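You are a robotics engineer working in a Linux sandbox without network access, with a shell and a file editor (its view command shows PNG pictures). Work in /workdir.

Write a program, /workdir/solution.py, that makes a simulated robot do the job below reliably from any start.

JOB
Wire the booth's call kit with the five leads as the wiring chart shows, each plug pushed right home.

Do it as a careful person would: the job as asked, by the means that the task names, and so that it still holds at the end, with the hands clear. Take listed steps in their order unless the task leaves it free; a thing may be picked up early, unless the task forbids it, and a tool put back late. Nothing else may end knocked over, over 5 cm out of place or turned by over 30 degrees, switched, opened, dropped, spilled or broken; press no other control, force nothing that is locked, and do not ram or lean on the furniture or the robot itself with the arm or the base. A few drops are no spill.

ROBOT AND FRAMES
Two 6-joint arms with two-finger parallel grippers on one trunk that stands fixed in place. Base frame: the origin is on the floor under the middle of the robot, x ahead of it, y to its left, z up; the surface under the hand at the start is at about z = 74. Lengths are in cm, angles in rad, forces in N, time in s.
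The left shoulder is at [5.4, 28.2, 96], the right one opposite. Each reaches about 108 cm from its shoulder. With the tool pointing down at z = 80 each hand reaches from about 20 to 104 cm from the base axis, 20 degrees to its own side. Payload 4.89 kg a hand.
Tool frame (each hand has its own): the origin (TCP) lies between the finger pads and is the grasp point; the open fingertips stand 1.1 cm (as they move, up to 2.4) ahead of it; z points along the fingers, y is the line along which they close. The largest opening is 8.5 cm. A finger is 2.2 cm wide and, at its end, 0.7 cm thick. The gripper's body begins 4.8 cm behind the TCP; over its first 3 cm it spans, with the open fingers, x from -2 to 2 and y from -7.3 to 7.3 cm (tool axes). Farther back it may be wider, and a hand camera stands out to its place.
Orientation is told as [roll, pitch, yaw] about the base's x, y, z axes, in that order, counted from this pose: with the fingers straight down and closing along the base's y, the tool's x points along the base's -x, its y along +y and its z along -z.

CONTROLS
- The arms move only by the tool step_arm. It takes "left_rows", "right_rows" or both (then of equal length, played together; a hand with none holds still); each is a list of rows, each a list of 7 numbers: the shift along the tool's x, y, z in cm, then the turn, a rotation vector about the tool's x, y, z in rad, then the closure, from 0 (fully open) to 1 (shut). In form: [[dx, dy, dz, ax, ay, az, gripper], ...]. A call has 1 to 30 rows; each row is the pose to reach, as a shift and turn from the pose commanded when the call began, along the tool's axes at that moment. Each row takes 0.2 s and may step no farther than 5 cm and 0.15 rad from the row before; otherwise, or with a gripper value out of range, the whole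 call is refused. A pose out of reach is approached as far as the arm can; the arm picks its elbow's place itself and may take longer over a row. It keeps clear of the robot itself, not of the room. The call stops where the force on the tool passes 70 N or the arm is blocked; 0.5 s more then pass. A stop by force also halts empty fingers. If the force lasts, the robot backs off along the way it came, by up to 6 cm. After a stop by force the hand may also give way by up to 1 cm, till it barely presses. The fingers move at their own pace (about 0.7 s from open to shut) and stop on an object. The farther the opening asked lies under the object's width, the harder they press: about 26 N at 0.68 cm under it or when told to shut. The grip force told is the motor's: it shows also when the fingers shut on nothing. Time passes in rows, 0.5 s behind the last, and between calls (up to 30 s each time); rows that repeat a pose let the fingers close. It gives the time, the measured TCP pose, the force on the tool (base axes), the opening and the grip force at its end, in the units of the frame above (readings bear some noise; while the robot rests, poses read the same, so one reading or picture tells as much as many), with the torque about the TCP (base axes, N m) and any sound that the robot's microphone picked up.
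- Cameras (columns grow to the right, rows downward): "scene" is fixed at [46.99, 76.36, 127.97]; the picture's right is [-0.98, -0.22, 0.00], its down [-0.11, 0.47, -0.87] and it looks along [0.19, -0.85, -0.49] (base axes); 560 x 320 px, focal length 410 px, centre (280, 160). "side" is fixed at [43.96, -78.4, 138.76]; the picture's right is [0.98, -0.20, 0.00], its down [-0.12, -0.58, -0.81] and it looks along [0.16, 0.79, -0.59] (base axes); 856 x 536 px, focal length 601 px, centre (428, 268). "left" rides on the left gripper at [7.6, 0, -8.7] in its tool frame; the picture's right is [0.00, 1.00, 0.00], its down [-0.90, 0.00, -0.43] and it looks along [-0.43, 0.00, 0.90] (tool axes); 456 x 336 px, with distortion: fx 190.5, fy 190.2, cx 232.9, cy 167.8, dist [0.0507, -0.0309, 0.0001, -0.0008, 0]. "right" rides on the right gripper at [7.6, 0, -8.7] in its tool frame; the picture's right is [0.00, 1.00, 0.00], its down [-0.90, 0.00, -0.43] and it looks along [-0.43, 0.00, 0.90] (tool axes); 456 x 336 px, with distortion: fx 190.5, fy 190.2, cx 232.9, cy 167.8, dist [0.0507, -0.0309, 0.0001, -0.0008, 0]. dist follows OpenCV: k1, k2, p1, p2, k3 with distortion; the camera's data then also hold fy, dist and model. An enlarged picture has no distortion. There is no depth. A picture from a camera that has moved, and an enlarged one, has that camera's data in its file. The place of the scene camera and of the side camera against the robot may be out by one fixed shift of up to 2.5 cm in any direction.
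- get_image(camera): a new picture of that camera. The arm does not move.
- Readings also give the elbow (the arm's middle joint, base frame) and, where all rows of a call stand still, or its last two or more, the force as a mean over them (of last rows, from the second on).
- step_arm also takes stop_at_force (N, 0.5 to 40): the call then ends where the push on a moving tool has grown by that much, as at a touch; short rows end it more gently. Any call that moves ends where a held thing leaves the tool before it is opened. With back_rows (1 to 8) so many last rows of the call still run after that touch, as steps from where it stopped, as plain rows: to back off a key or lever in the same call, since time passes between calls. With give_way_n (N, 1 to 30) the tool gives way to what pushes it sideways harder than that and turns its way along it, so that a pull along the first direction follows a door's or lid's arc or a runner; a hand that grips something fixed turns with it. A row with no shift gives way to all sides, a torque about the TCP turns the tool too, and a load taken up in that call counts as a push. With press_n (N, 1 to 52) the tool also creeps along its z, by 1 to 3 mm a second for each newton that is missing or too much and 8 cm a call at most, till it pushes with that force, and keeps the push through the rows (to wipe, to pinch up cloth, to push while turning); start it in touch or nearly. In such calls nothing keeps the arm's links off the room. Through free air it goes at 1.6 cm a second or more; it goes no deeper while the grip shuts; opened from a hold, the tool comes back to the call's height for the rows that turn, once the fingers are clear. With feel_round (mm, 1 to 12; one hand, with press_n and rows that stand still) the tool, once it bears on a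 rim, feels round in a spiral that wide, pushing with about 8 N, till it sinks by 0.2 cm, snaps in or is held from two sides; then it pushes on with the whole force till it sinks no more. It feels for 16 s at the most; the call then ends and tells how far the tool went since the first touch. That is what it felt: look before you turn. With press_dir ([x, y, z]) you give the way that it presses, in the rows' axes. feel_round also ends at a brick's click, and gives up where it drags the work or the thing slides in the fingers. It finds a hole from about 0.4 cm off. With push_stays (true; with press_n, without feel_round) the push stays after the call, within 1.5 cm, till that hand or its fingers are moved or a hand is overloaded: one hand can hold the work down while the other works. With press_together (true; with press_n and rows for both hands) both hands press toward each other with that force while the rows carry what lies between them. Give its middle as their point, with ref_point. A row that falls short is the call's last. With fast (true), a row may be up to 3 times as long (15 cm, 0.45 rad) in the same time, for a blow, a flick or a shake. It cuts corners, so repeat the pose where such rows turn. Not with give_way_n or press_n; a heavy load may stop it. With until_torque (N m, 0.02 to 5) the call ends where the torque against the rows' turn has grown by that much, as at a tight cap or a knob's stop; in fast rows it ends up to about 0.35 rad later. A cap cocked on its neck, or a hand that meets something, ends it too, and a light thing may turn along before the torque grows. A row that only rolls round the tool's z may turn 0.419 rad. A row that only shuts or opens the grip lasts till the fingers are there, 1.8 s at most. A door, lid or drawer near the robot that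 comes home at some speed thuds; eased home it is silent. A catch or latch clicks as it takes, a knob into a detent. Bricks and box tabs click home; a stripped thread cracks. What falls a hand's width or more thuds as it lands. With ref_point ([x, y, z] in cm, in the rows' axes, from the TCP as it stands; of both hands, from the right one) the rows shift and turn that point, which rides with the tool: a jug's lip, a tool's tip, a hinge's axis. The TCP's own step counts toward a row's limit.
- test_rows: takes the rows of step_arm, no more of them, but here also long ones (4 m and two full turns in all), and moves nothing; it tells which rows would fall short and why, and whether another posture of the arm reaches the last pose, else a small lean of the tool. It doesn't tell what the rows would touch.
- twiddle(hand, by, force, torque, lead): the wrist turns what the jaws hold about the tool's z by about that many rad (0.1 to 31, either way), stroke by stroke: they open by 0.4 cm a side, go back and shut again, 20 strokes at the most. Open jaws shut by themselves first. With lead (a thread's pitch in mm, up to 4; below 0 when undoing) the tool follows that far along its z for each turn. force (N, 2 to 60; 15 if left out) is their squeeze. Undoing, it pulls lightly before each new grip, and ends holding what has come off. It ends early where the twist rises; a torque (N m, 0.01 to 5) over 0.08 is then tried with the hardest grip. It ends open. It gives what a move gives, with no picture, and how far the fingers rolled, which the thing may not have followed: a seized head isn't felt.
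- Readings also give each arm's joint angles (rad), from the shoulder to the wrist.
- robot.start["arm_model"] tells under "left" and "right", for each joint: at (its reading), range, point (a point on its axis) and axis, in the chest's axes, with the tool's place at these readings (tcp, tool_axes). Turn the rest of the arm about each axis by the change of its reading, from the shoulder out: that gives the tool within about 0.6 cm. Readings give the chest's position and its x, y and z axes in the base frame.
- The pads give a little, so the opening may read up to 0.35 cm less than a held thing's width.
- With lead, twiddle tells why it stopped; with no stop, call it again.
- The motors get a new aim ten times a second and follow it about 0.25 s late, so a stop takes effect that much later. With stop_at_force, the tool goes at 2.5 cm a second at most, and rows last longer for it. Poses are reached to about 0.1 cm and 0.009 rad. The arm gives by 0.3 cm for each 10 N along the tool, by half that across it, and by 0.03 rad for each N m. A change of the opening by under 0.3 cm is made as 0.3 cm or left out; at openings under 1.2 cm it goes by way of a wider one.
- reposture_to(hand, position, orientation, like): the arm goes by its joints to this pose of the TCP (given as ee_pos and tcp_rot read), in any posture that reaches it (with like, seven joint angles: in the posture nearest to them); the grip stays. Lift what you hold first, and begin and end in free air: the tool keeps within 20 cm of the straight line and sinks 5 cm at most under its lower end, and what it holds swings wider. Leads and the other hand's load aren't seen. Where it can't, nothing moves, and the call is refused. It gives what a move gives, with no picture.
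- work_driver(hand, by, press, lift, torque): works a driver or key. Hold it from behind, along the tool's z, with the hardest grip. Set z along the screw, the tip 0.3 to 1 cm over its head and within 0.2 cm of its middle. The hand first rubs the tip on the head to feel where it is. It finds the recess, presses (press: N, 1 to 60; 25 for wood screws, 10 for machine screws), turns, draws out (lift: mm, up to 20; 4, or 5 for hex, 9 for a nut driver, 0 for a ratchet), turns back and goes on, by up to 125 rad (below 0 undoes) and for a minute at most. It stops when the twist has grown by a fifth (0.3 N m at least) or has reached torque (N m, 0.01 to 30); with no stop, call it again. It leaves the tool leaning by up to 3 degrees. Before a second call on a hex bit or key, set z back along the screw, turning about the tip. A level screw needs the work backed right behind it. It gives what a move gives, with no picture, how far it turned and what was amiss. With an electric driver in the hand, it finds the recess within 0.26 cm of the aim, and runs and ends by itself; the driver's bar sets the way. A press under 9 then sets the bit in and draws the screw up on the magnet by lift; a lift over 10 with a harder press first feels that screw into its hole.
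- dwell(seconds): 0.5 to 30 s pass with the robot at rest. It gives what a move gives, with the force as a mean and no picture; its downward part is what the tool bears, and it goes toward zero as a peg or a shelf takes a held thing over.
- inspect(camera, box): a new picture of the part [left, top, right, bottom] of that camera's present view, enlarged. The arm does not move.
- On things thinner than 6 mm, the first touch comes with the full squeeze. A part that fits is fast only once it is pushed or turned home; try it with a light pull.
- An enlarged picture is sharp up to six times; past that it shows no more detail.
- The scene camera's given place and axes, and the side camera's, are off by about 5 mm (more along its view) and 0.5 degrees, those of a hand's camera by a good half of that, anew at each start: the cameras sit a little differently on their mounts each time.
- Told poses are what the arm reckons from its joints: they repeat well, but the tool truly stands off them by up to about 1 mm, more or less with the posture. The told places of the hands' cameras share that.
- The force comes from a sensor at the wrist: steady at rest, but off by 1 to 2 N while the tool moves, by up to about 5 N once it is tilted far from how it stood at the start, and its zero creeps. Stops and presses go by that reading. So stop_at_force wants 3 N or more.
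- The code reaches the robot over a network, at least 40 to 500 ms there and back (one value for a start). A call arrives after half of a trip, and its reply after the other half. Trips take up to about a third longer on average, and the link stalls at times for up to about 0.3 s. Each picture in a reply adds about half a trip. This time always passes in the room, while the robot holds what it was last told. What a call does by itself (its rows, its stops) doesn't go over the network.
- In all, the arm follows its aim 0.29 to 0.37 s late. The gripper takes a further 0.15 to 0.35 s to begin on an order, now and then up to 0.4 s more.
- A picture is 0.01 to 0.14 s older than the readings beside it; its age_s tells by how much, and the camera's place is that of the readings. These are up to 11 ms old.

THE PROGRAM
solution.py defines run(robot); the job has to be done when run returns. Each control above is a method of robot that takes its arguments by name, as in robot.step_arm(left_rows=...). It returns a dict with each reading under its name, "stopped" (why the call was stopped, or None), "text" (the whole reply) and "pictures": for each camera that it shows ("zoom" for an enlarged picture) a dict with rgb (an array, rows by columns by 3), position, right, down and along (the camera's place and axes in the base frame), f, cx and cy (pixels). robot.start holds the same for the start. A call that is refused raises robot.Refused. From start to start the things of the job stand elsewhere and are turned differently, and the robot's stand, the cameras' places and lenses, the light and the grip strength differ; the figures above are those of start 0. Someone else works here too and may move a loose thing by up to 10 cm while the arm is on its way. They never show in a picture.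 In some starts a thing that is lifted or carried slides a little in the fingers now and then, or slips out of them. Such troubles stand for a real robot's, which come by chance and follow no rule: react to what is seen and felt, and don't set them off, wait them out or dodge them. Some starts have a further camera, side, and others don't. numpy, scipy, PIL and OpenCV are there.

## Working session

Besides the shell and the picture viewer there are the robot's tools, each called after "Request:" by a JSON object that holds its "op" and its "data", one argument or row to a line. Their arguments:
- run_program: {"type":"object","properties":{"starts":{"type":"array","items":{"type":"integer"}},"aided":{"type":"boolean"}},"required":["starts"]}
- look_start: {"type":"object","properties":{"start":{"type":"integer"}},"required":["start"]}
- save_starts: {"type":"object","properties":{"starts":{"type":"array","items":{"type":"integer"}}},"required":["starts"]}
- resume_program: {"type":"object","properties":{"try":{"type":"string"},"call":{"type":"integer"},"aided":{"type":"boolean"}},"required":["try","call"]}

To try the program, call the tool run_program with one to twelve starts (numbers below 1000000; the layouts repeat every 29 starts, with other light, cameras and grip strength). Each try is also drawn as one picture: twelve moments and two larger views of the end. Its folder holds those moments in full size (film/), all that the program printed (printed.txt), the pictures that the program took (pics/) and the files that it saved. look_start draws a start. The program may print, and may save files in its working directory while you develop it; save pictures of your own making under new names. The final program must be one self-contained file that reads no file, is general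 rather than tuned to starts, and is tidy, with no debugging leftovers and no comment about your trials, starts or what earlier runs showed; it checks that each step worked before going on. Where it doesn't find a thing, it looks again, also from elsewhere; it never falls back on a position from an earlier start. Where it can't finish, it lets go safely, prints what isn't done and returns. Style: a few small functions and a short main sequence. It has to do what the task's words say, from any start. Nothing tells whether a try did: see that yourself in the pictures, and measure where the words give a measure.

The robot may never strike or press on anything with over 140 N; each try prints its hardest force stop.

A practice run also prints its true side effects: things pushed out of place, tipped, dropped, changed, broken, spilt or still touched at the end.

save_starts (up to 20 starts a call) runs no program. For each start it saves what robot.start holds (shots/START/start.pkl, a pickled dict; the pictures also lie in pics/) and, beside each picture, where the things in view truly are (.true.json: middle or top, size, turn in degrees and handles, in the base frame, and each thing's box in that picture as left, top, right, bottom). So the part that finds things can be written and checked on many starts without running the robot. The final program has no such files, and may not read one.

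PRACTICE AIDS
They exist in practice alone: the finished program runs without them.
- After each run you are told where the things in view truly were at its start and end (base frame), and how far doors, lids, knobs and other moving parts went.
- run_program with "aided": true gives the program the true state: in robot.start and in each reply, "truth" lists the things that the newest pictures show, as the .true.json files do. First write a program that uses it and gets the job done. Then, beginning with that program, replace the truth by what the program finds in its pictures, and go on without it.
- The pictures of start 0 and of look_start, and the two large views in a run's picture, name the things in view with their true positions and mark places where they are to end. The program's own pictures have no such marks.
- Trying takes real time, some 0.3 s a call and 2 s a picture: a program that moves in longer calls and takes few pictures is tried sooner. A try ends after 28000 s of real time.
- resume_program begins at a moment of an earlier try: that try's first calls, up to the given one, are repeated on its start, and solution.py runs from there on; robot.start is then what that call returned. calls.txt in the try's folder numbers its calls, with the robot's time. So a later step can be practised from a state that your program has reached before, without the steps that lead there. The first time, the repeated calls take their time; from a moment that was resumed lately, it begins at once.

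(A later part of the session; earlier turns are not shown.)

View /workdir/v/m.png

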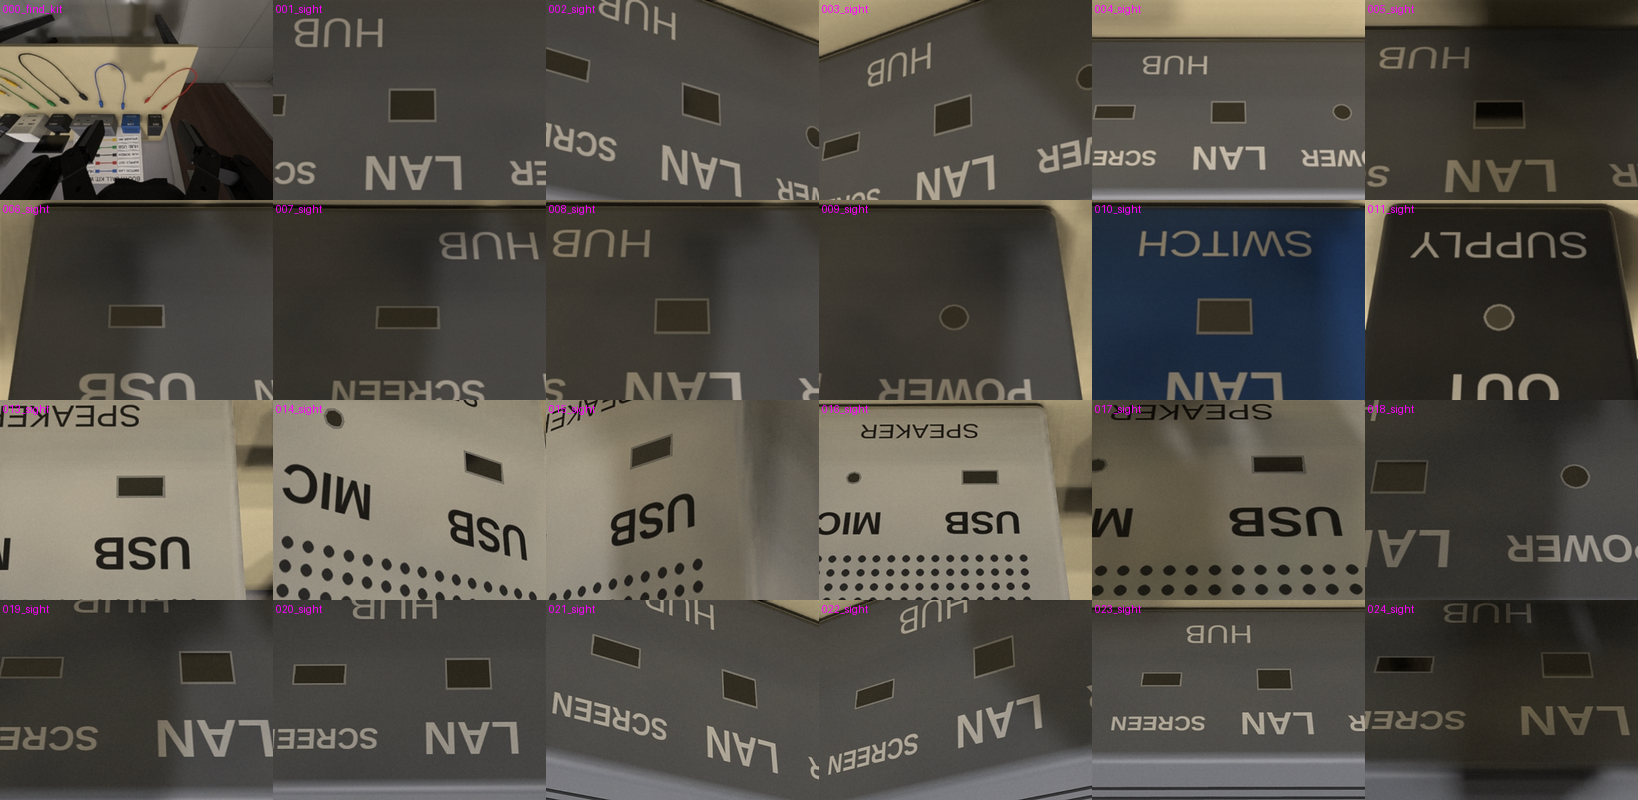

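```bash
cd /workdir && wc -l dev/main.py && sed -n 1,330p dev/main.py
```

```text
845 dev/main.py
"""Wire the booth's call kit: five leads, ten plugs, each pushed home until it snaps.

The hand cameras find the sockets and the loose plugs. Lengths are in cm, in the base frame.
"""
from collections import Counter, namedtuple

import cv2
import numpy as np
from scipy.optimize import least_squares
from scipy.spatial.transform import Rotation

Lead = namedtuple('Lead', 'width height nose mouth')
Plug = namedtuple('Plug', 'colour centre yaw score')
Grasp = namedtuple('Grasp', 'point yaw lean width')
# Shared by the hands: the sounds heard, and the grasps tried since a plug last went in.
Notes = namedtuple('Notes', 'sounds grasps')

# Each lead's plug (the body's width and height, the nose's length) and its sockets' mouth.
LEADS = {
    'blue': Lead(1.5, 1.3, 1.3, (1.3, 0.9)),
    'red': Lead(1.2, 1.2, 1.0, (0.65, 0.65)),
    'black': Lead(2.1, 1.2, 0.9, (1.5, 0.56)),
    'green': Lead(1.7, 1.1, 0.9, (1.31, 0.56)),
    'yellow': Lead(1.1, 1.1, 1.4, (0.45, 0.45)),
}
# The wiring chart, from left to right along the kit, with each socket's distance from the switch.
CHART = [
    ('SUPPLY: OUT', 'red', 12.0), ('SWITCH: LAN', 'blue', 0.0),
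    ('HUB: POWER', 'red', -11.6), ('HUB: LAN', 'blue', -16.2),
    ('HUB: SCREEN', 'black', -20.8), ('HUB: USB', 'green', -25.4),
    ('SCREEN: VIDEO', 'black', -36.5), ('SPEAKER: USB', 'green', -47.0),
    ('SPEAKER: MIC', 'yellow', -52.0), ('MIC: OUT', 'yellow', -62.0),
]
TABLE = 74.0          # rough height of the table
SOCKET_RISE = 4.0     # the sockets' height over the table
BODY = 3.0            # length of a plug's body
CABLE = 0.4           # thickness of a cable
BITE = 0.3            # the pads take a plug this far behind its body's middle
LEAN = 0.2            # the fingers lean forward, which keeps the gripper off the devices
FINGERTIP = 2.4       # how far the nearly shut fingertips stand ahead of the TCP
HALF_PAD = 1.1
SLACK = 26.0          # a lead held this far from the kit doesn't yet pull on its other plug
ROUNDS = 60
# Ever finer grids for fitting a plug: (span, step) along it, across it and in yaw.
SEARCH_GRIDS = (((1.2, 0.3), (0.6, 0.3), (np.pi, 0.17)), ((0.5, 0.1), (0.3, 0.1), (0.2, 0.04)),
                ((0.3, 0.05), (0.15, 0.05), (0.08, 0.02)))
# Ways to offer a plug to its socket: so far to the left, so far higher, with its nose pitched up so much.
OFFERS = ((0, 0, 0), (0, 0.2, 0), (0, -0.2, 0), (0, 0.25, 0.22), (0, 0.4, 0.44),
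          (0.18, 0, 0), (-0.18, 0, 0), (0, 0.4, 0), (0, -0.4, 0))
X, Y, Z = np.eye(3)
DOWN = np.diag([-1.0, 1.0, -1.0])
# Corners of the nearly shut gripper and of its camera, in the tool frame.
HULL = np.array([(x, side * y, z) for side in (1, -1) for x, y, z in (
    (-1.4, 3.6, -2), (1.4, 3.6, -2), (-2, 3, -4.8), (-1, 5.5, -4.8), (1, 5.5, -4.8),
    (-1, 6.5, -6.6), (1, 6.5, -6.6), (-3.8, 2, -8), (-7, 2, -12), (10, 2, -8))])


class GiveUp(Exception):
    """The job cannot be carried on."""


# ---------------------------------------------------------------- geometry

def attitude(yaw=0.0, lean=0.0):
    """Tool axes with the fingers down, leaning forward by `lean`, facing `yaw`."""
    return Rotation.from_euler('yz', [-lean, yaw]).as_matrix() @ DOWN


def heading(yaw):
    return np.stack([np.cos(yaw), np.sin(yaw), np.zeros_like(yaw)], -1)


def wrap(angle):
    return (angle + np.pi) % (2 * np.pi) - np.pi


def ramp(value, low, high):
    return np.clip((value - low) / (high - low), 0, 1)


def steps(low, high, step):
    return np.linspace(low, high, max(1, round((high - low) / step)) + 1)


def patch(along, across, step=0.15):
    """Points (along, across) that fill a rectangle."""
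    return np.stack(np.meshgrid(steps(*along, step), steps(*across, step)), -1).reshape(-1, 2)


def flanks(along, across, step=0.15):
    """A rectangle of points together with its mirror image on the other side of the axis."""
    points = patch(along, across, step)
    return np.vstack([points, points * (1, -1)])


def lay(points, centre, yaw):
    """Level points (along, across) placed at one or many centres and yaws."""
    ahead, left = heading(yaw)[..., None, :], heading(yaw + np.pi / 2)[..., None, :]
    return centre[..., None, :] + points[:, :1] * ahead + points[:, 1:] * left


def sheet(origin, down, right, rows, columns):
    """A grid of points: `rows` along the direction `down`, `columns` along `right`."""
    return origin + rows[:, None, None] * down + columns[None, :, None] * right


# ---------------------------------------------------------------- pictures

class View:
    """A hand camera's picture with its pose; `mount` corrects how the camera sits on the hand."""

    def __init__(self, picture, mount):
        self.picture = picture
        self.position, self.axes = self.pose(mount)
        self.light = np.log(cv2.GaussianBlur(picture['rgb'].astype(np.float32), (0, 0), 0.6) + 6)
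        self.maps = {}

    def pose(self, mount):
        axes = np.column_stack([self.picture[name] for name in ('right', 'down', 'along')])
        return (self.picture['position'] + axes @ mount[:3],
                axes @ Rotation.from_rotvec(mount[3:]).as_matrix())

    def project(self, points, mount=None):
        position, axes = (self.position, self.axes) if mount is None else self.pose(mount)
        local = (points - position) @ axes
        return local[..., :2] / local[..., 2:] * self.picture['f'] + (self.picture['cx'], self.picture['cy'])

    def behind(self, point, level):
        """The place at this level that the point hides from the camera."""
        ray = point - self.position
        return point + ray * (level - point[2]) / ray[2]

    def sample(self, image, points, outside=0.0):
        """The image's values where these points in space appear."""
        pixels = self.project(points).astype(np.float32)
        grid = pixels.reshape(-1, pixels.shape[-2], 2)
        values = cv2.remap(image.astype(np.float32, copy=False), grid, None, cv2.INTER_LINEAR, borderValue=outside)
        return values.reshape(pixels.shape[:-1])

    def tints(self):
        """Redness and blueness, which shadows leave nearly unchanged."""
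        return self.light[..., 0] - self.light[..., 1], self.light[..., 2] - self.light[..., 1]

    def darkness(self, width):
        """How much darker than their surroundings things up to this many pixels wide are."""
        size = int(width) | 1
        return cv2.morphologyEx(self.light.mean(2), cv2.MORPH_BLACKHAT, np.ones((size, size)))

    def classify(self, table_tint, distance):
        """Make maps of how much each pixel looks like each lead, and like anything but the table."""
        red, blue = (tint - zero for tint, zero in zip(self.tints(), table_tint))
        dark, line = (self.darkness(width * self.picture['f'] / distance) for width in (3.5, 1.0))
        strength = {'red': red / 0.8,
                    'green': -red / 0.7 * ramp(-blue, -0.15, 0.0),
                    'blue': (blue - red - 0.2) / 0.8 * ramp(blue, 0.0, 0.15),
                    'yellow': -blue / 0.8 * ramp(red, -0.2, -0.05)}
        maps = {name: ramp(value, 0.4, 0.7) for name, value in strength.items()}
        coloured = ramp(np.max(list(strength.values()), axis=0), 0.28, 0.52)
        black = np.maximum(ramp(blue, 0.08, 0.17) * ramp(dark, 0.1, 0.25), ramp(line, 0.45, 0.7))
        maps['black'] = black * (1 - coloured)
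        maps['busy'] = np.maximum.reduce([coloured, maps['black'], ramp(blue, 0.15, 0.25)])
        maps['surely black'] = maps['black'] * (1 - cv2.dilate(coloured, np.ones((7, 7))))
        self.maps = maps
        return self

    def share(self, name, points):
        return self.sample(self.maps[name], points, outside=float(name == 'busy'))


# ---------------------------------------------------------------- the hands

class Hand:
    """One arm, moved to poses in the base frame, with its camera."""

    def __init__(self, robot, side, notes):
        self.robot, self.side, self.notes = robot, side, notes
        self.sign = 1 if side == 'left' else -1
        self.opening = 8.5
        self.mount = np.zeros(6)
        self.table_tint = None
        self.top_view = None
        self.face, self.table = None, TABLE
        self.read(robot.start)
        self.aim, self.aim_axes = self.position, self.axes
        self.lens = robot.start['pictures'][side]
        self.lens_position = self.axes.T @ (self.lens['position'] - self.position)
        self.lens_axes = self.axes.T @ np.column_stack([self.lens[name] for name in ('right', 'down', 'along')])

    def read(self, reply):
        self.position = np.array(reply[f'{self.side}_ee_pos'], float)
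        self.axes = Rotation.from_euler('xyz', reply[f'{self.side}_tcp_rot']).as_matrix() @ DOWN
        self.force = np.array(reply[f'{self.side}_ft_force'], float)
        self.width = reply[f'{self.side}_grip_width']
        self.stopped = reply['stopped']
        self.listen(reply)

    def listen(self, reply):
        for line in reply['text'].splitlines():
            if line.startswith('heard'):
                self.notes.sounds.update(sound for sound in ('snap', 'pop') if sound in line)

    @property
    def holding(self):
        return self.opening == 0 and self.width > 0.15

    def go(self, position=None, axes=None, opening=None, step=4.5, guard=None):
        """Move straight to a pose, stopping at a force of `guard`; tell whether it was reached."""
        position = self.aim if position is None else np.asarray(position, float)
        axes = self.aim_axes if axes is None else axes
        self.opening = self.opening if opening is None else opening
        shift = self.aim_axes.T @ (position - self.aim)
        turn = Rotation.from_matrix(self.aim_axes.T @ axes).as_rotvec()
        count = int(np.clip(np.ceil(max(np.linalg.norm(shift) / step, np.linalg.norm(turn) / 0.13)), 1, 30))
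        closure = 1 - self.opening / 8.5
        rows = [[*map(float, shift * k / count), *map(float, turn * k / count), closure] for k in range(1, count + 1)]
        options = {'stop_at_force': guard} if guard else {}
        self.read(self.robot.step_arm(**{f'{self.side}_rows': rows}, **options))
        self.aim, self.aim_axes = (self.position, self.axes) if self.stopped else (position, axes)
        return not self.stopped and np.linalg.norm(self.position - position) < 0.5

    def fly(self, position, axes=None, **options):
        """A move through free air, after which the commanded pose is trimmed toward the measured one."""
        arrived = self.go(position, axes, **options)
        trim = 0.3 if arrived else 1.0
        error = Rotation.from_matrix(self.axes @ self.aim_axes.T).as_rotvec()
        self.aim = self.aim + trim * (self.position - self.aim)
        self.aim_axes = Rotation.from_rotvec(trim * error).as_matrix() @ self.aim_axes
        return arrived

    def spare_reach(self, position, axes):
        wrist = position - 24.2 * axes[:, 2]
        return 91.0 - np.linalg.norm(wrist - (6.0, 42.0 * self.sign, 96.0))

    def photo(self, target, zoom):
        """An enlarged picture, centred as nearly as may be on a point."""
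        local = self.lens_axes.T @ (self.axes.T @ (target - self.position) - self.lens_position)
        size = np.array(self.lens['rgb'].shape[1::-1])
        half = size / (2 * zoom)
        middle = np.clip(local[:2] / local[2] * self.lens['f'] + (self.lens['cx'], self.lens['cy']), half, size - half)
        reply = self.robot.inspect(camera=self.side, box=[round(v) for v in (*(middle - half), *(middle + half))])
        self.listen(reply)
        view = View(reply['pictures']['zoom'], self.mount)
        return view.classify(self.table_tint, np.linalg.norm(local)) if self.table_tint else view

    def look_down(self, x, y, height, target, zoom):
        """Bring the camera over (x, y), or as far forward as the kit and the arm's reach allow, and take a picture."""
        position = np.array([x, y, self.table + height]) - DOWN @ self.lens_position
        position[0] = min(position[0], self.face - 2.5)
        while self.spare_reach(position, DOWN) < 1 and position[0] > 40:
            position[0] -= 1
        self.fly(position, DOWN)
        return self.photo(target, zoom)


def make_room(hand, other, *ys):
    """Take the other hand out of the way of work at these y."""
    edge = min(hand.sign * y for y in ys) - 26
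    if hand.sign * other.position[1] > edge:
        other.fly([min(other.position[0], 60), hand.sign * edge, max(other.position[2], TABLE + 25)], DOWN)


# ---------------------------------------------------------------- the sockets

class Socket:
    def __init__(self, name, colour, offset):
        self.name, self.colour, self.offset = name, colour, offset
        self.place = {}       # the middle of its mouth, as each hand has measured it
        self.done = False     # its plug has snapped in and is still there

    @property
    def middle(self):
        return np.mean(list(self.place.values()), axis=0)

    @property
    def y(self):
        return self.middle[1]


def find_switch(view):
    """The middle of the blue switch's front at the sockets' height, or None."""
    xs, ys = steps(45, 105, 0.2), steps(-20, 65, 0.2)
    points = sheet(TABLE * Z, X, Y, xs, ys)
    red, blue = view.tints()
    blueness = view.sample(blue - red, points)
    lit = view.sample(view.light.mean(2), points) > np.median(view.light)
    blueness = ramp(blueness - np.median(blueness[lit]), 0.4, 0.7)
    foot = np.zeros((40, 62), np.float32)
    foot[20:, 10:52], foot[:20, 10:52] = 1, -1
    foot[20:26, :10] = foot[20:26, 52:] = -2
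    score = cv2.filter2D(blueness, -1, foot / (20 * 42))
    row, column = np.unravel_index(score.argmax(), score.shape)
    return np.array([xs[row] - 0.8, ys[column], TABLE + SOCKET_RISE]) if score.max() > 0.5 else None


def find_kit(left, right):
    """Look for the switch from one place after another."""
    for x, y in ((48, 24), (52, 10), (44, 38), (58, 24), (50, -5)):
        make_room(left, right, y)
        left.fly([x, y, TABLE + 25], attitude(0, 0.4))
        switch = find_switch(left.photo(left.position, 1))
        if switch is not None:
            return switch
    raise GiveUp('the kit was not found')


def find_mouth(view, guess, mouth, reach):
    """The pixel of the bright-rimmed mouth that lies within `reach` of the guess, or None."""
    pitch, (width, height) = 0.02, mouth
    span = steps(-reach - 0.9, reach + 0.9, pitch)
    front = view.sample(view.light.mean(2), sheet(guess, Z, Y, span, span))
    v, u = np.mgrid[-45:46, -45:46] * pitch
    edge = np.hypot(u, v) - width / 2 if width == height else np.maximum(abs(u) - width / 2, abs(v) - height / 2)
    rim, hole = np.exp(-((edge - 0.03) / 0.025) ** 2), np.exp(-((edge + 0.06) / 0.04) ** 2)
    u, v = u / width, v / height
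    score = 1.0
    for side in (u >= abs(v), -u >= abs(v), v >= abs(u), -v >= abs(u)):
        kernel = rim * side / rim[side].sum() - hole * side / hole[side].sum()
        score = score * np.clip(cv2.filter2D(front, -1, kernel)[45:-45, 45:-45], 0, None) ** 0.25
    if score.max() < 0.25:
        return None
    rows, columns = np.indices(score.shape)
    row, column = np.unravel_index(score.argmax(), score.shape)
    weight = np.clip(score - 0.8 * score.max(), 0, None) * (np.hypot(rows - row, columns - column) < 8)
    up, left = (np.average(span[45:-45][index], weights=weight) for index in (rows, columns))
    return view.project(guess + up * Z + left * Y)


def adjust(sightings, sockets, switch):
    """The camera's mounting and the sockets' places that best explain all sightings."""
    def places(values):
```

```bash
cd /workdir && sed -n 330,900p dev/main.py
```

```text
    def places(values):
        return {s: switch + values[6:9] + (s.offset + slack) * Y for s, slack in zip(sockets, values[9:])}

    def misfit(values):
        place = places(values)
        errors = [(view.project(place[s], values[:6]) - pixel) / 2.0 for s, view, pixel in sightings]
        return np.concatenate([*errors, values / spread])

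    spread = np.array([0.3] * 3 + [0.006] * 3 + [1.0, 1.0, 0.1] + [0.15] * len(sockets))
    fit = least_squares(misfit, np.zeros(len(spread)), x_scale=spread, loss='soft_l1', f_scale=2)
    return fit.x[:6], places(fit.x)


def survey(hand, other, sockets, switch):
    """Calibrate the hand's camera on one socket, then measure every socket on the hand's side."""
    mine = [s for s in sockets if hand.sign * (switch[1] + s.offset) > -12][::hand.sign]
    key = next(s for s in mine[2:] if s.colour in ('blue', 'green'))
    places = {s: switch + s.offset * Y for s in mine}
    make_room(hand, other, places[mine[-1]][1])
    hand.fly(places[key] + (-14, 0, 16), attitude(0, 0.4))
    sightings = []

    def sight(socket, yaw, lean, back, up):
        nonlocal places
        hand.fly(places[socket] - back * heading(yaw) + up * Z, attitude(yaw, lean))
        view = hand.photo(places[socket], 6)
        pixel = find_mouth(view, places[socket], LEADS[socket.colour].mouth, 1.5 if len(sightings) < 3 else 1.0)
        if pixel is not None:
            sightings.append((socket, view, pixel))
            hand.mount, places = adjust(sightings, mine, switch)
        return pixel is not None

    stances = ((0, 0.7, 9, 5), (0.6, 0.5, 9, 5), (-0.6, 0.5, 9, 5), (0, 0.3, 14, 10), (0, 0.05, 6, 6))
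    if sum(sight(key, *stance) for stance in stances) < 4:
        raise GiveUp(f'the socket {key.name} was not found')
    for socket in mine[::-1]:
        if not any(sight(socket, *stance) for stance in ((0, 0.25, 6, 4), *stances)):
            raise GiveUp(f'the socket {socket.name} was not found')
    for socket in mine:
        socket.place[hand.side] = places[socket]
    hand.face, hand.table = places[key][0], places[key][2] - SOCKET_RISE
    hand.fly(hand.position + (-6, 0, 16))


def learn_table_tint(hand, y):
    """Take the table's own tint, against which the leads' colours are judged."""
    middle = np.array([hand.face - 15, y, hand.table])
    view = hand.look_down(hand.face - 20, y, 45, middle, 2)
    points = lay(patch((-12, 12), (-15, 15), 0.5), middle, np.array(0.0))
    hand.table_tint = [float(np.median(view.sample(tint, points))) for tint in view.tints()]


# ---------------------------------------------------------------- finding plugs

def plug_scores(view, colour, centres, yaws, face):
    """How well a plug with its cable fits the picture at each centre and yaw; past `face` it may be hidden."""
    def cover(points, hidden=0.0):
        points = lay(points, centres, yaws)
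        return np.where(points[..., 0] < face, view.share(colour, points), hidden).mean(-1)

    half, end = LEADS[colour].width / 2, BODY / 2
    cable = cover(patch((-end - 2.0, -end - 0.2), (-0.08, 0.08), 0.2))
    beside = cover(flanks((-end, end), (half + 0.1, half + 0.5), 0.2))
    behind = cover(flanks((-end - 1.0, -end - 0.1), (0.5, half + 0.3), 0.2))
    ahead = cover(patch((end + 0.1, end + 2.2), (-half, half), 0.2))
    body = cover(patch((0.1 - end, end - 0.1), (0.1 - half, half - 0.1), 0.2), 0.65 * (cable - behind)[:, None])
    return (body + 0.3 * cable - 0.6 * beside - 0.2 * behind - 0.2 * ahead) / 1.3


def fit_plug(view, colour, centre, face, grids=SEARCH_GRIDS):
    """The plug that fits best near a point, found on ever finer grids."""
    yaw = 0.0
    for grid in grids:
        shifts, slides, yaws = (axis.ravel() for axis in np.meshgrid(*(steps(-span, span, step) for span, step in grid)))
        yaws = yaws + yaw
        centres = centre + shifts[:, None] * heading(yaws) + slides[:, None] * heading(yaws + np.pi / 2)
        scores = plug_scores(view, colour, centres, yaws, face)
        weight = ramp(scores, scores.max() - 0.015, scores.max()) * (abs(yaws - yaws[scores.argmax()]) < 0.3)
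        centre, yaw = np.average(centres, 0, weight), np.average(yaws, 0, weight)
    return Plug(colour, centre, wrap(yaw), scores.max())


def find_plugs(view, colour, hand, sockets, xs, ys):
    """All loose plugs of a colour that lie on this part of the table, the likeliest first."""
    lead, face = LEADS[colour], hand.face - 0.5
    level = hand.table + lead.height / 2
    points = sheet(level * Z, X, Y, steps(xs[0], min(xs[1], face), 0.15), steps(*ys, 0.15))
    blob = cv2.GaussianBlur(view.share(colour, points), (0, 0), lead.width * 2.5)
    blob[points[..., 0] > face - 0.3] *= 2
    plugged = [view.behind(s.middle - BODY / 2 * X, level) for s in sockets if s.colour == colour and s.done]
    plugs = []
    while blob.max() > 0.45 and len(plugs) < 8:
        peak = points[np.unravel_index(blob.argmax(), blob.shape)]
        plugs.append(fit_plug(view, colour, peak, face))
        for centre in (peak, plugs[-1].centre):
            blob[np.linalg.norm(points - centre, axis=-1) < 1.8] = 0
    return distinct(plug for plug in plugs if plug.score > 0.5 and ys[0] < plug.centre[1] < ys[1]
                    and not any(np.all(abs(plug.centre - other) < (3.0, 1.2, 1.0)) for other in plugged))


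def same_plug(plug, other):
    return plug.colour == other.colour and np.linalg.norm(plug.centre - other.centre) < 2.0


def distinct(plugs):
    kept = []
    for plug in sorted(plugs, key=lambda plug: -plug.score):
        if not any(same_plug(plug, other) for other in kept):
            kept.append(plug)
    return kept


def overview(hands, sockets, attempt, mirages):
    """The loose plugs, but for those that a close look didn't bear out; later attempts look from other places."""
    wanted = Counter(s.colour for s in sockets if not s.done)
    middle = (sockets[0].y + sockets[-1].y) / 2
    back, aside, height = ((20, 24, 45), (14, 32, 34), (20, 14, 36), (28, 24, 46))[attempt % 4]
    plugs = []
    for hand, other in (hands, hands[::-1]):
        y = middle + hand.sign * aside
        make_room(hand, other, y)
        target = np.array([hand.face - 0.75 * back, y, hand.table])
        hand.top_view = hand.look_down(hand.face - back, y, height, target, 1.8)
        xs = hand.face - back - 11, hand.face
        ys = max(y - 30, sockets[-1].y - 7), min(y + 30, sockets[0].y + 12)
        for colour in wanted:
            plugs += find_plugs(hand.top_view, colour, hand, sockets, xs, ys)
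    plugs = [plug for plug in distinct(plugs) if not any(same_plug(plug, other) for other in mirages)]
    return [plug for colour, count in wanted.items() for plug in [p for p in plugs if p.colour == colour][:count]]


def close_look(hand, plug, sockets):
    """The plug seen again from above it, or None, and that picture."""
    x, y, _ = plug.centre
    view = hand.look_down(x - 2, y, 30, plug.centre - 3 * heading(plug.yaw), 2.3)
    seen = find_plugs(view, plug.colour, hand, sockets, (x - 4, x + 4), (y - 4, y + 4))
    return min(seen, key=lambda other: np.linalg.norm(other.centre - plug.centre), default=None), view


def plug_in_socket(hand, socket):
    """The plug that sticks in the socket, or None; seen from aside, one on the table below doesn't count."""
    centre = socket.place[hand.side] - BODY / 2 * X
    view = hand.look_down(hand.face, socket.y + 9 * hand.sign, 30, centre, 3)
    plug = fit_plug(view, socket.colour, centre - 0.3 * X, hand.face - 0.1, [((0.6, 0.05), (0.15, 0.05), (0.12, 0.04))])
    return plug if plug.score > 0.5 else None


# ---------------------------------------------------------------- grasps

def plug_grasp(plug):
    """The grasp with which a plug can be pushed into its socket."""
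    return Grasp(plug.centre - BITE * heading(plug.yaw), plug.yaw, LEAN, LEADS[plug.colour].width)


def grasp_pose(grasp, level):
    """The tool's pose with the fingertips down at this level, either side of the grasp's point."""
    axes = attitude(grasp.yaw, grasp.lean)
    tip = np.array([*grasp.point[:2], level + HALF_PAD * np.sin(grasp.lean)])
    return tip - FINGERTIP * axes[:, 2], axes


def hidden_share(view, plug):
    """How much of a coloured plug's top is hidden by something dark that lies over it."""
    half = LEADS[plug.colour].width / 2 - 0.25
    top = lay(patch((0.2 - BODY / 2, BODY / 2 - 0.2), (-half, half), 0.1), plug.centre, plug.yaw)
    grey = view.sample(view.light.mean(2), top)
    hidden = (1 - view.share(plug.colour, top)) * (grey < np.percentile(grey, 80) - 0.3)
    return 0.0 if plug.colour == 'black' else hidden.mean()


def intrusion(hand, grasp, sockets):
    """How far the gripper would reach into the kit, or into the room that plugged-in plugs need."""
    position, axes = grasp_pose(grasp, hand.table)
    hull = position + HULL @ axes.T
    kit = hull[:, 0] - hand.face + np.where(hull[:, 2] < hand.table + 11.5, 0.2, -2.0)
    gaps = [np.hypot(max(0, hand.face - 5 - grasp.point[0]), s.y - grasp.point[1]) for s in sockets if s.done]
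    return max(*kit, *(3.2 + grasp.width / 2 - gap for gap in gaps))


def hindrance(view, grasp, plug, hand, sockets):
    """Above 1 where the gripper has no room; else it grows with other things at the fingers and with failed tries."""
    if (depth := intrusion(hand, grasp, sockets)) > 0:
        return 1 + depth
    half, length = grasp.width / 2, (-HALF_PAD - 0.15, HALF_PAD + 0.15)
    beside = view.share('busy', lay(flanks(length, (half + 0.3, half + 1.35), 0.1), grasp.point, grasp.yaw))
    between = lay(patch((-1.5, 1.6), (-half - 0.3, half + 0.3), 0.1), grasp.point, grasp.yaw)
    foreign = ['surely black' if name == 'black' else name for name in LEADS if name != plug.colour]
    crossed = sum(view.share(name, between).mean() for name in foreign)
    if grasp.width > CABLE:
        crossed += 1.5 * hidden_share(view, plug)
    tries = sum(np.linalg.norm(other.point - grasp.point) < 1.2 for other in hand.notes.grasps)
    return min(beside.mean() + 0.5 * crossed + 0.05 * tries, 1.0)


def trace_cable(view, plug, length):
    """Points and forward headings along the plug's cable, a centimetre apart, as far as it can be seen."""
    point, yaw = plug.centre - (BODY / 2 + 1) * heading(plug.yaw), plug.yaw
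    point[2] -= 0.2
    turns = steps(-0.4, 0.4, 0.04)
    core, sides = patch((-2.0, -0.2), (-0.1, 0.1), 0.1), flanks((-2.0, -0.2), (0.3, 0.4), 0.1)
    for _ in range(length):
        fit = [view.share(plug.colour, lay(part, point, yaw + turns)).mean(-1) for part in (core, sides)]
        best = np.argmax(fit[0] - 0.5 * fit[1] - 0.2 * abs(turns))
        if fit[0][best] < 0.3:
            return
        yaw = yaw + turns[best]
        point = point - heading(yaw)
        yield point, wrap(yaw)


def spare_grasps(view, plug):
    """Other places, on the body and along the cable, by which a plug can be moved."""
    for back in (0.3, 1.2, 2.0):
        yield Grasp(plug.centre - back * heading(plug.yaw), plug.yaw, 0.0, LEADS[plug.colour].width)
    for point, yaw in list(trace_cable(view, plug, 10))[1:]:
        yield Grasp(point, yaw, 0.0, CABLE)


def take(hand, grasp, level):
    """Come down over the grasp and shut; tell whether the fingers got down to the level and hold something."""
    hand.notes.grasps.append(grasp)
    position, axes = grasp_pose(grasp, level)
    if not hand.fly(position + 7 * Z, axes, opening=grasp.width + 0.9):
        return False
    hand.fly(position + 4.5 * Z)
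    hand.go(position + 1.2 * Z, step=0.5, guard=5)
    if not hand.stopped:
        hand.go(position + (0.1 if grasp.lean else 0.02) * Z, step=0.2, guard=3.5)
    if hand.position[2] > position[2] + (0.3 if grasp.lean else 0.55):
        return False
    hand.go(opening=0.0)
    return hand.holding


def lift(hand, shift):
    """Raise what the hand holds; if it is caught on something, set it back and tell so."""
    start = hand.position
    hand.go(start + shift, step=0.5, guard=6)
    if hand.stopped:
        hand.go(start, step=0.5, guard=6)
        return False
    return hand.holding


def let_go(hand):
    """Open a little and rise clear of the table and the kit."""
    if hand.opening == 0:
        hand.go(opening=max(hand.width, 1.0) + 0.8)
    hand.go(hand.position + (-0.3, 0, 3), step=1.0)
    hand.fly([min(hand.position[0], hand.face - 5), hand.position[1], max(hand.position[2], hand.table + 20)], opening=4.0)


def free_spot(hands, sockets, plug, near):
    """The plug as it could be laid down close to `near`, with room for the fingers and with its lead slack."""
    face, table, yaw = hands[0].face, hands[0].table, np.clip(plug.yaw, -0.9, 0.9)
    spots = sheet((table + 0.3) * Z, X, Y, steps(face - 22, face - 12, 1), steps(-9, 9, 1) + near[1]).reshape(-1, 3)
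    room = lay(patch((-3.5, 3.5), (-2.6, 2.6), 0.25), spots, np.full(len(spots), yaw))
    clutter = np.min([hand.top_view.share('busy', room) - 0.7 * hand.top_view.share(plug.colour, room) for hand in hands], 0)
    cost = clutter.mean(-1) + 0.002 * np.linalg.norm(spots - near, axis=1)
    for socket in sockets:
        if socket.colour == plug.colour and socket.done:
            cost += 0.005 * np.maximum(np.linalg.norm(spots - socket.middle, axis=1) - SLACK, 0)
    return plug._replace(centre=spots[cost.argmin()], yaw=yaw)


def lay_down(hand, grasp):
    """Bring what the hand holds over the grasp's place and set it on the table."""
    position, axes = grasp_pose(grasp, hand.table)
    ahead = heading(grasp.yaw)
    hand.go(position + ahead + 6 * Z, axes, step=0.8, guard=6)
    hand.go([*(hand.position - ahead)[:2], position[2] + 0.2], step=0.5, guard=4)


def move_clear(hand, plug, view, spot, sockets, attempt):
    """Draw a plug back from under what crosses it and lay it down at the spot; later attempts grip elsewhere."""
    options = []
    for grasp in spare_grasps(view, plug):
        turned = grasp if abs(grasp.yaw) < 2.0 else grasp._replace(yaw=wrap(grasp.yaw + np.pi))
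        reach = np.linalg.norm(grasp.point - plug.centre)
        cost = hindrance(view, turned, plug, hand, sockets) + 0.004 * abs(reach - 3 * (attempt % 4))
        options.append((cost, reach, grasp, turned))
    cost, reach, grasp, turned = min(options, key=lambda option: option[0])
    if cost > 1 or not take(hand, turned, hand.table):
        return
    if hand.go(hand.position - (reach + 3) * heading(grasp.yaw) + 1.5 * Z, step=0.5, guard=6) and lift(hand, 4.5 * Z):
        yaw = np.clip(turned.yaw + spot.yaw - plug.yaw, -1.6, 1.6)
        point = spot.centre + Rotation.from_euler('z', yaw - turned.yaw).apply(grasp.point - plug.centre)
        point[0] = max(point[0], hand.face - SLACK)
        lay_down(hand, turned._replace(point=point, yaw=yaw))


# ---------------------------------------------------------------- plugging in

def midline(hand, point):
    """How far to the left of a point between the fingers the camera sees the fingers' plane of symmetry."""
    view = hand.photo(point, 4)
    points = sheet(point, -hand.axes[:, 0], hand.axes[:, 1], steps(-2, 1, 0.05), steps(-2.5, 2.5, 0.02))
    edges = np.clip(np.diff(view.sample(view.light.mean(2), points)), -0.05, 0.05)
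    mirror = sum(np.convolve(row, -row, 'same') for row in edges)
    return (mirror[85:166].argmax() - 40) * 0.01


def push_home(hand, home, axes, mouth):
    """Push the held plug at the socket ever harder, rocking it if it jams; tell whether it snapped in."""
    sounds, rest = hand.notes.sounds, hand.force[0]
    sounds['snap'] = 0
    hand.go([home[0] - 0.2, *hand.aim[1:]], step=0.12, guard=8)
    line, push = np.array([home[0], *hand.aim[1:]]), hand.aim[0] - home[0] + 0.15
    rocks, rock = iter((0.05, -0.05, 0.1, -0.1)), 0.0
    while not sounds['snap'] and hand.holding and hand.position[0] < home[0] + 0.6:
        if rest - hand.force[0] < 19 and push < 1.5:
            push += 0.2
        elif hand.position[0] < home[0] - 0.55 or (rock := next(rocks, None)) is None:
            break
        turn = Rotation.from_rotvec(-rock * Y).as_matrix()
        hand.go(mouth + turn @ (line - mouth) + push * X, turn @ axes, step=0.2)
        if hand.stopped:
            break
    hand.go([hand.position[0] - 0.05, *hand.aim[1:]], step=0.3)
    return sounds['snap'] > 0


def draw_back(hand, distance, axes=None):
    hand.go(hand.position - distance * X, axes, step=0.3, guard=25)


def insert(hand, tip, mouth, nose):
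    """Offer the held plug, whose nose ends at `tip` in the tool frame, to the socket until it snaps in."""
    for left, up, pitch in OFFERS:
        axes = attitude(0, LEAN + pitch)
        home = mouth + (nose, left, up) - axes @ tip
        ready = home - (nose + 0.8) * X
        hand.go(ready, axes, step=0.5, guard=8)
        if hand.stopped:
            break
        hand.fly(ready, axes, step=0.6)
        if push_home(hand, home, axes, mouth):
            return True
        draw_back(hand, hand.position[0] - ready[0], axes)
        if hand.stopped or not hand.holding:
            break
    return False


def connect(hand, plug, socket, spot):
    """Pick a plug up and push it home in the socket, or else lay it down at the spot."""
    lead, axes, mouth = LEADS[plug.colour], attitude(0, LEAN), socket.place[hand.side]
    if not take(hand, plug_grasp(plug), hand.table) or abs(hand.width - lead.width) > 0.17:
        return False
    seat = hand.axes.T @ (plug.centre - hand.position) * (1, 0, 1)
    staging = mouth + (-BODY / 2 - lead.nose - 5, 0, 2.5) - axes @ seat
    if not lift(hand, (min(hand.face - 6 - hand.position[0], 0), 0, staging[2] - hand.position[2])):
        return False
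    if hand.go(staging, axes, step=0.8, guard=6):
        tip = seat + axes.T @ (BODY / 2 + lead.nose, midline(hand, hand.position + hand.axes @ seat), 0)
        if insert(hand, tip, mouth, lead.nose):
            return True
        draw_back(hand, 2.0)
    if hand.holding:
        lay_down(hand, plug_grasp(spot))
    return False


def push_again(hand, plug, socket, spot):
    """Take a plug that sticks in its socket unlatched and push it home, or else lay it down at the spot."""
    lead, axes, mouth = LEADS[plug.colour], attitude(0, LEAN), socket.place[hand.side]
    plug = plug._replace(centre=np.array([plug.centre[0], *mouth[1:]]), yaw=0.0)
    if not take(hand, plug_grasp(plug), mouth[2] - lead.height / 2):
        return False
    if push_home(hand, hand.position + (mouth[0] - BODY / 2 - plug.centre[0]) * X, axes, mouth):
        return True
    draw_back(hand, 3.0, axes)
    lay_down(hand, plug_grasp(spot))
    return False


# ---------------------------------------------------------------- the job

def socket_for(plug, plugs, sockets):
    """The left plug of a lead goes to its left socket, so that the cable isn't twisted."""
    free = [s for s in sockets if s.colour == plug.colour and not s.done]
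    mates = [other for other in plugs if other.colour == plug.colour and other is not plug]
    if mates:
        return free[0] if plug.centre[1] > mates[0].centre[1] else free[-1]
    return min(free, key=lambda s: abs(s.y - plug.centre[1]))


def hand_for(hands, socket, point):
    """The hand that reaches both the point and the socket best; the other one makes room for it."""
    def spare(hand):
        if hand.side not in socket.place:
            return -np.inf
        return min(hand.spare_reach(place, attitude(0, LEAN)) for place in (point, socket.middle))
    hand, other = sorted(hands, key=spare, reverse=True)
    make_room(hand, other, point[1], socket.y)
    return hand


def check_sockets(hands, sockets):
    """Look at these sockets, note which are empty and finish what sticks in one unlatched."""
    for socket in sockets:
        hand = hand_for(hands, socket, socket.middle)
        plug = plug_in_socket(hand, socket)
        if plug is None:
            socket.done = False
        elif not socket.done or plug.centre[0] < hand.face - BODY / 2 - 0.35:
            socket.done = push_again(hand, plug, socket, free_spot(hands, sockets, plug, socket.middle - 12 * X))
            let_go(hand)


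def choose(hands, sockets, plugs, setbacks):
    """The plug to deal with next, its socket, and whether it only has to be moved out of the way."""
    def in_the_way(plug):
        socket = socket_for(plug, plugs, sockets)
        return [other for other in plugs if other is not plug
                and abs(other.centre[1] - socket.y) < 4.5 and other.centre[0] > socket.middle[0] - 10]

    def sweeps_others(plug):
        ys = [s.y for s in sockets if s.colour == plug.colour] + [p.centre[1] for p in plugs if p.colour == plug.colour]
        return any(other.colour != plug.colour and min(ys) - 3 < other.centre[1] < max(ys) + 3 for other in plugs)

    def cost(plug):
        hemmed = 0.04 < min(hindrance(hand.top_view, plug_grasp(plug), plug, hand, sockets) for hand in hands) <= 1
        return (30 * bool(in_the_way(plug)) + 25 * sweeps_others(plug) + 15 * hemmed
                + 8 * setbacks[plug.colour] - plug.centre[0])

    plug = min(plugs, key=cost)
    blockers = [other for other in in_the_way(plug) if setbacks[other.colour] < 3]
    plug = blockers[0] if blockers else plug
    return plug, socket_for(plug, plugs, sockets), bool(blockers)


def work_on(hands, sockets, plug, socket, blocking, attempt):
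    """Plug a plug in, or first move it into the open; tell whether it was there at all."""
    hand = hand_for(hands, socket, plug.centre)
    plug, view = close_look(hand, plug, sockets)
    if plug is None:
        return False
    tolerance = 0.03 * (min(attempt, 15) if attempt % 2 else 1)
    hemmed = hindrance(view, plug_grasp(plug), plug, hand, sockets) > tolerance
    if hemmed or blocking or abs(plug.yaw) > 1.9:
        near = plug.centre - 3 * heading(plug.yaw)
        near[1] = np.clip(near[1], socket.y - 6, socket.y + 6)
        move_clear(hand, plug, view, free_spot(hands, sockets, plug, near), sockets, attempt)
        let_go(hand)
    else:
        socket.done = connect(hand, plug, socket, free_spot(hands, sockets, plug, socket.middle - 12 * X))
        let_go(hand)
        check_sockets(hands, [socket])
    return True


def pull_into_view(hands, sockets, socket, attempt):
    """Follow the lead from the empty socket's mate to where it passes out of sight, and pull that end out."""
    mate = next(s for s in sockets if s.colour == socket.colour and s is not socket)
    middle = (socket.middle + mate.middle) / 2 - (12, 0, SOCKET_RISE)
    hand = hand_for(hands, socket, middle)
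    view = hand.look_down(*middle[:2], 45, middle, 1.6)
    start = view.behind(mate.middle - BODY / 2 * X, hand.table + 0.5)
    track = max((list(trace_cable(view, Plug(mate.colour, start, yaw, 0), 45)) for yaw in steps(-0.2, 0.2, 0.1)), key=len)
    if mate.done and len(track) > 10:
        end = Plug(mate.colour, track[-1][0] + 0.2 * Z, wrap(track[-1][1] + np.pi), 0)
        _, view = close_look(hand, end, sockets)
        move_clear(hand, end, view, free_spot(hands, sockets, end, middle), sockets, attempt)
        let_go(hand)


def wire(hands, sockets, notes):
    """Deal with one loose plug after another; look at all sockets after a pop, when in doubt and at the end."""
    setbacks, mirages, misses = Counter(), [], 0
    for _ in range(ROUNDS):
        plugs = overview(hands, sockets, misses, mirages)
        if plugs:
            plug, socket, blocking = choose(hands, sockets, plugs, setbacks)
            if work_on(hands, sockets, plug, socket, blocking, setbacks[plug.colour]):
                mirages, misses = [], 0
            else:
                mirages.append(plug)
            setbacks[plug.colour] += 1
            if socket.done:
                setbacks[plug.colour] = 0
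                notes.grasps.clear()
        else:
            misses += 1
            if misses in (4, 6, 8):
                pull_into_view(hands, sockets, next(s for s in sockets if not s.done), misses // 2)
        if notes.sounds.pop('pop', 0) or misses == 2 or all(s.done for s in sockets):
            check_sockets(hands, sockets)
        if all(s.done for s in sockets) or misses > 9:
            return


def put_away(hand):
    """Set down whatever the hand still holds, and rise."""
    if hand.holding:
        draw_back(hand, 3.0)
        hand.go([*hand.position[:2], hand.table + FINGERTIP], step=0.5, guard=4)
        let_go(hand)


def run(robot):
    notes = Notes(Counter(), [])
    hands = left, right = Hand(robot, 'left', notes), Hand(robot, 'right', notes)
    sockets = [Socket(*entry) for entry in CHART]
    try:
        switch = find_kit(left, right)
        for hand, other, y in ((left, right, switch[1]), (right, left, switch[1] - 48)):
            survey(hand, other, sockets, switch)
            learn_table_tint(hand, y)
        wire(hands, sockets, notes)
    except (GiveUp, robot.Refused) as reason:
        print('Stopped:', reason)
        for hand in hands:
            put_away(hand)
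    missing = [f'{s.colour} plug in {s.name}' for s in sockets if not s.done]
    print('Not done: ' + '; '.join(missing) if missing else 'All ten plugs are home.')
```

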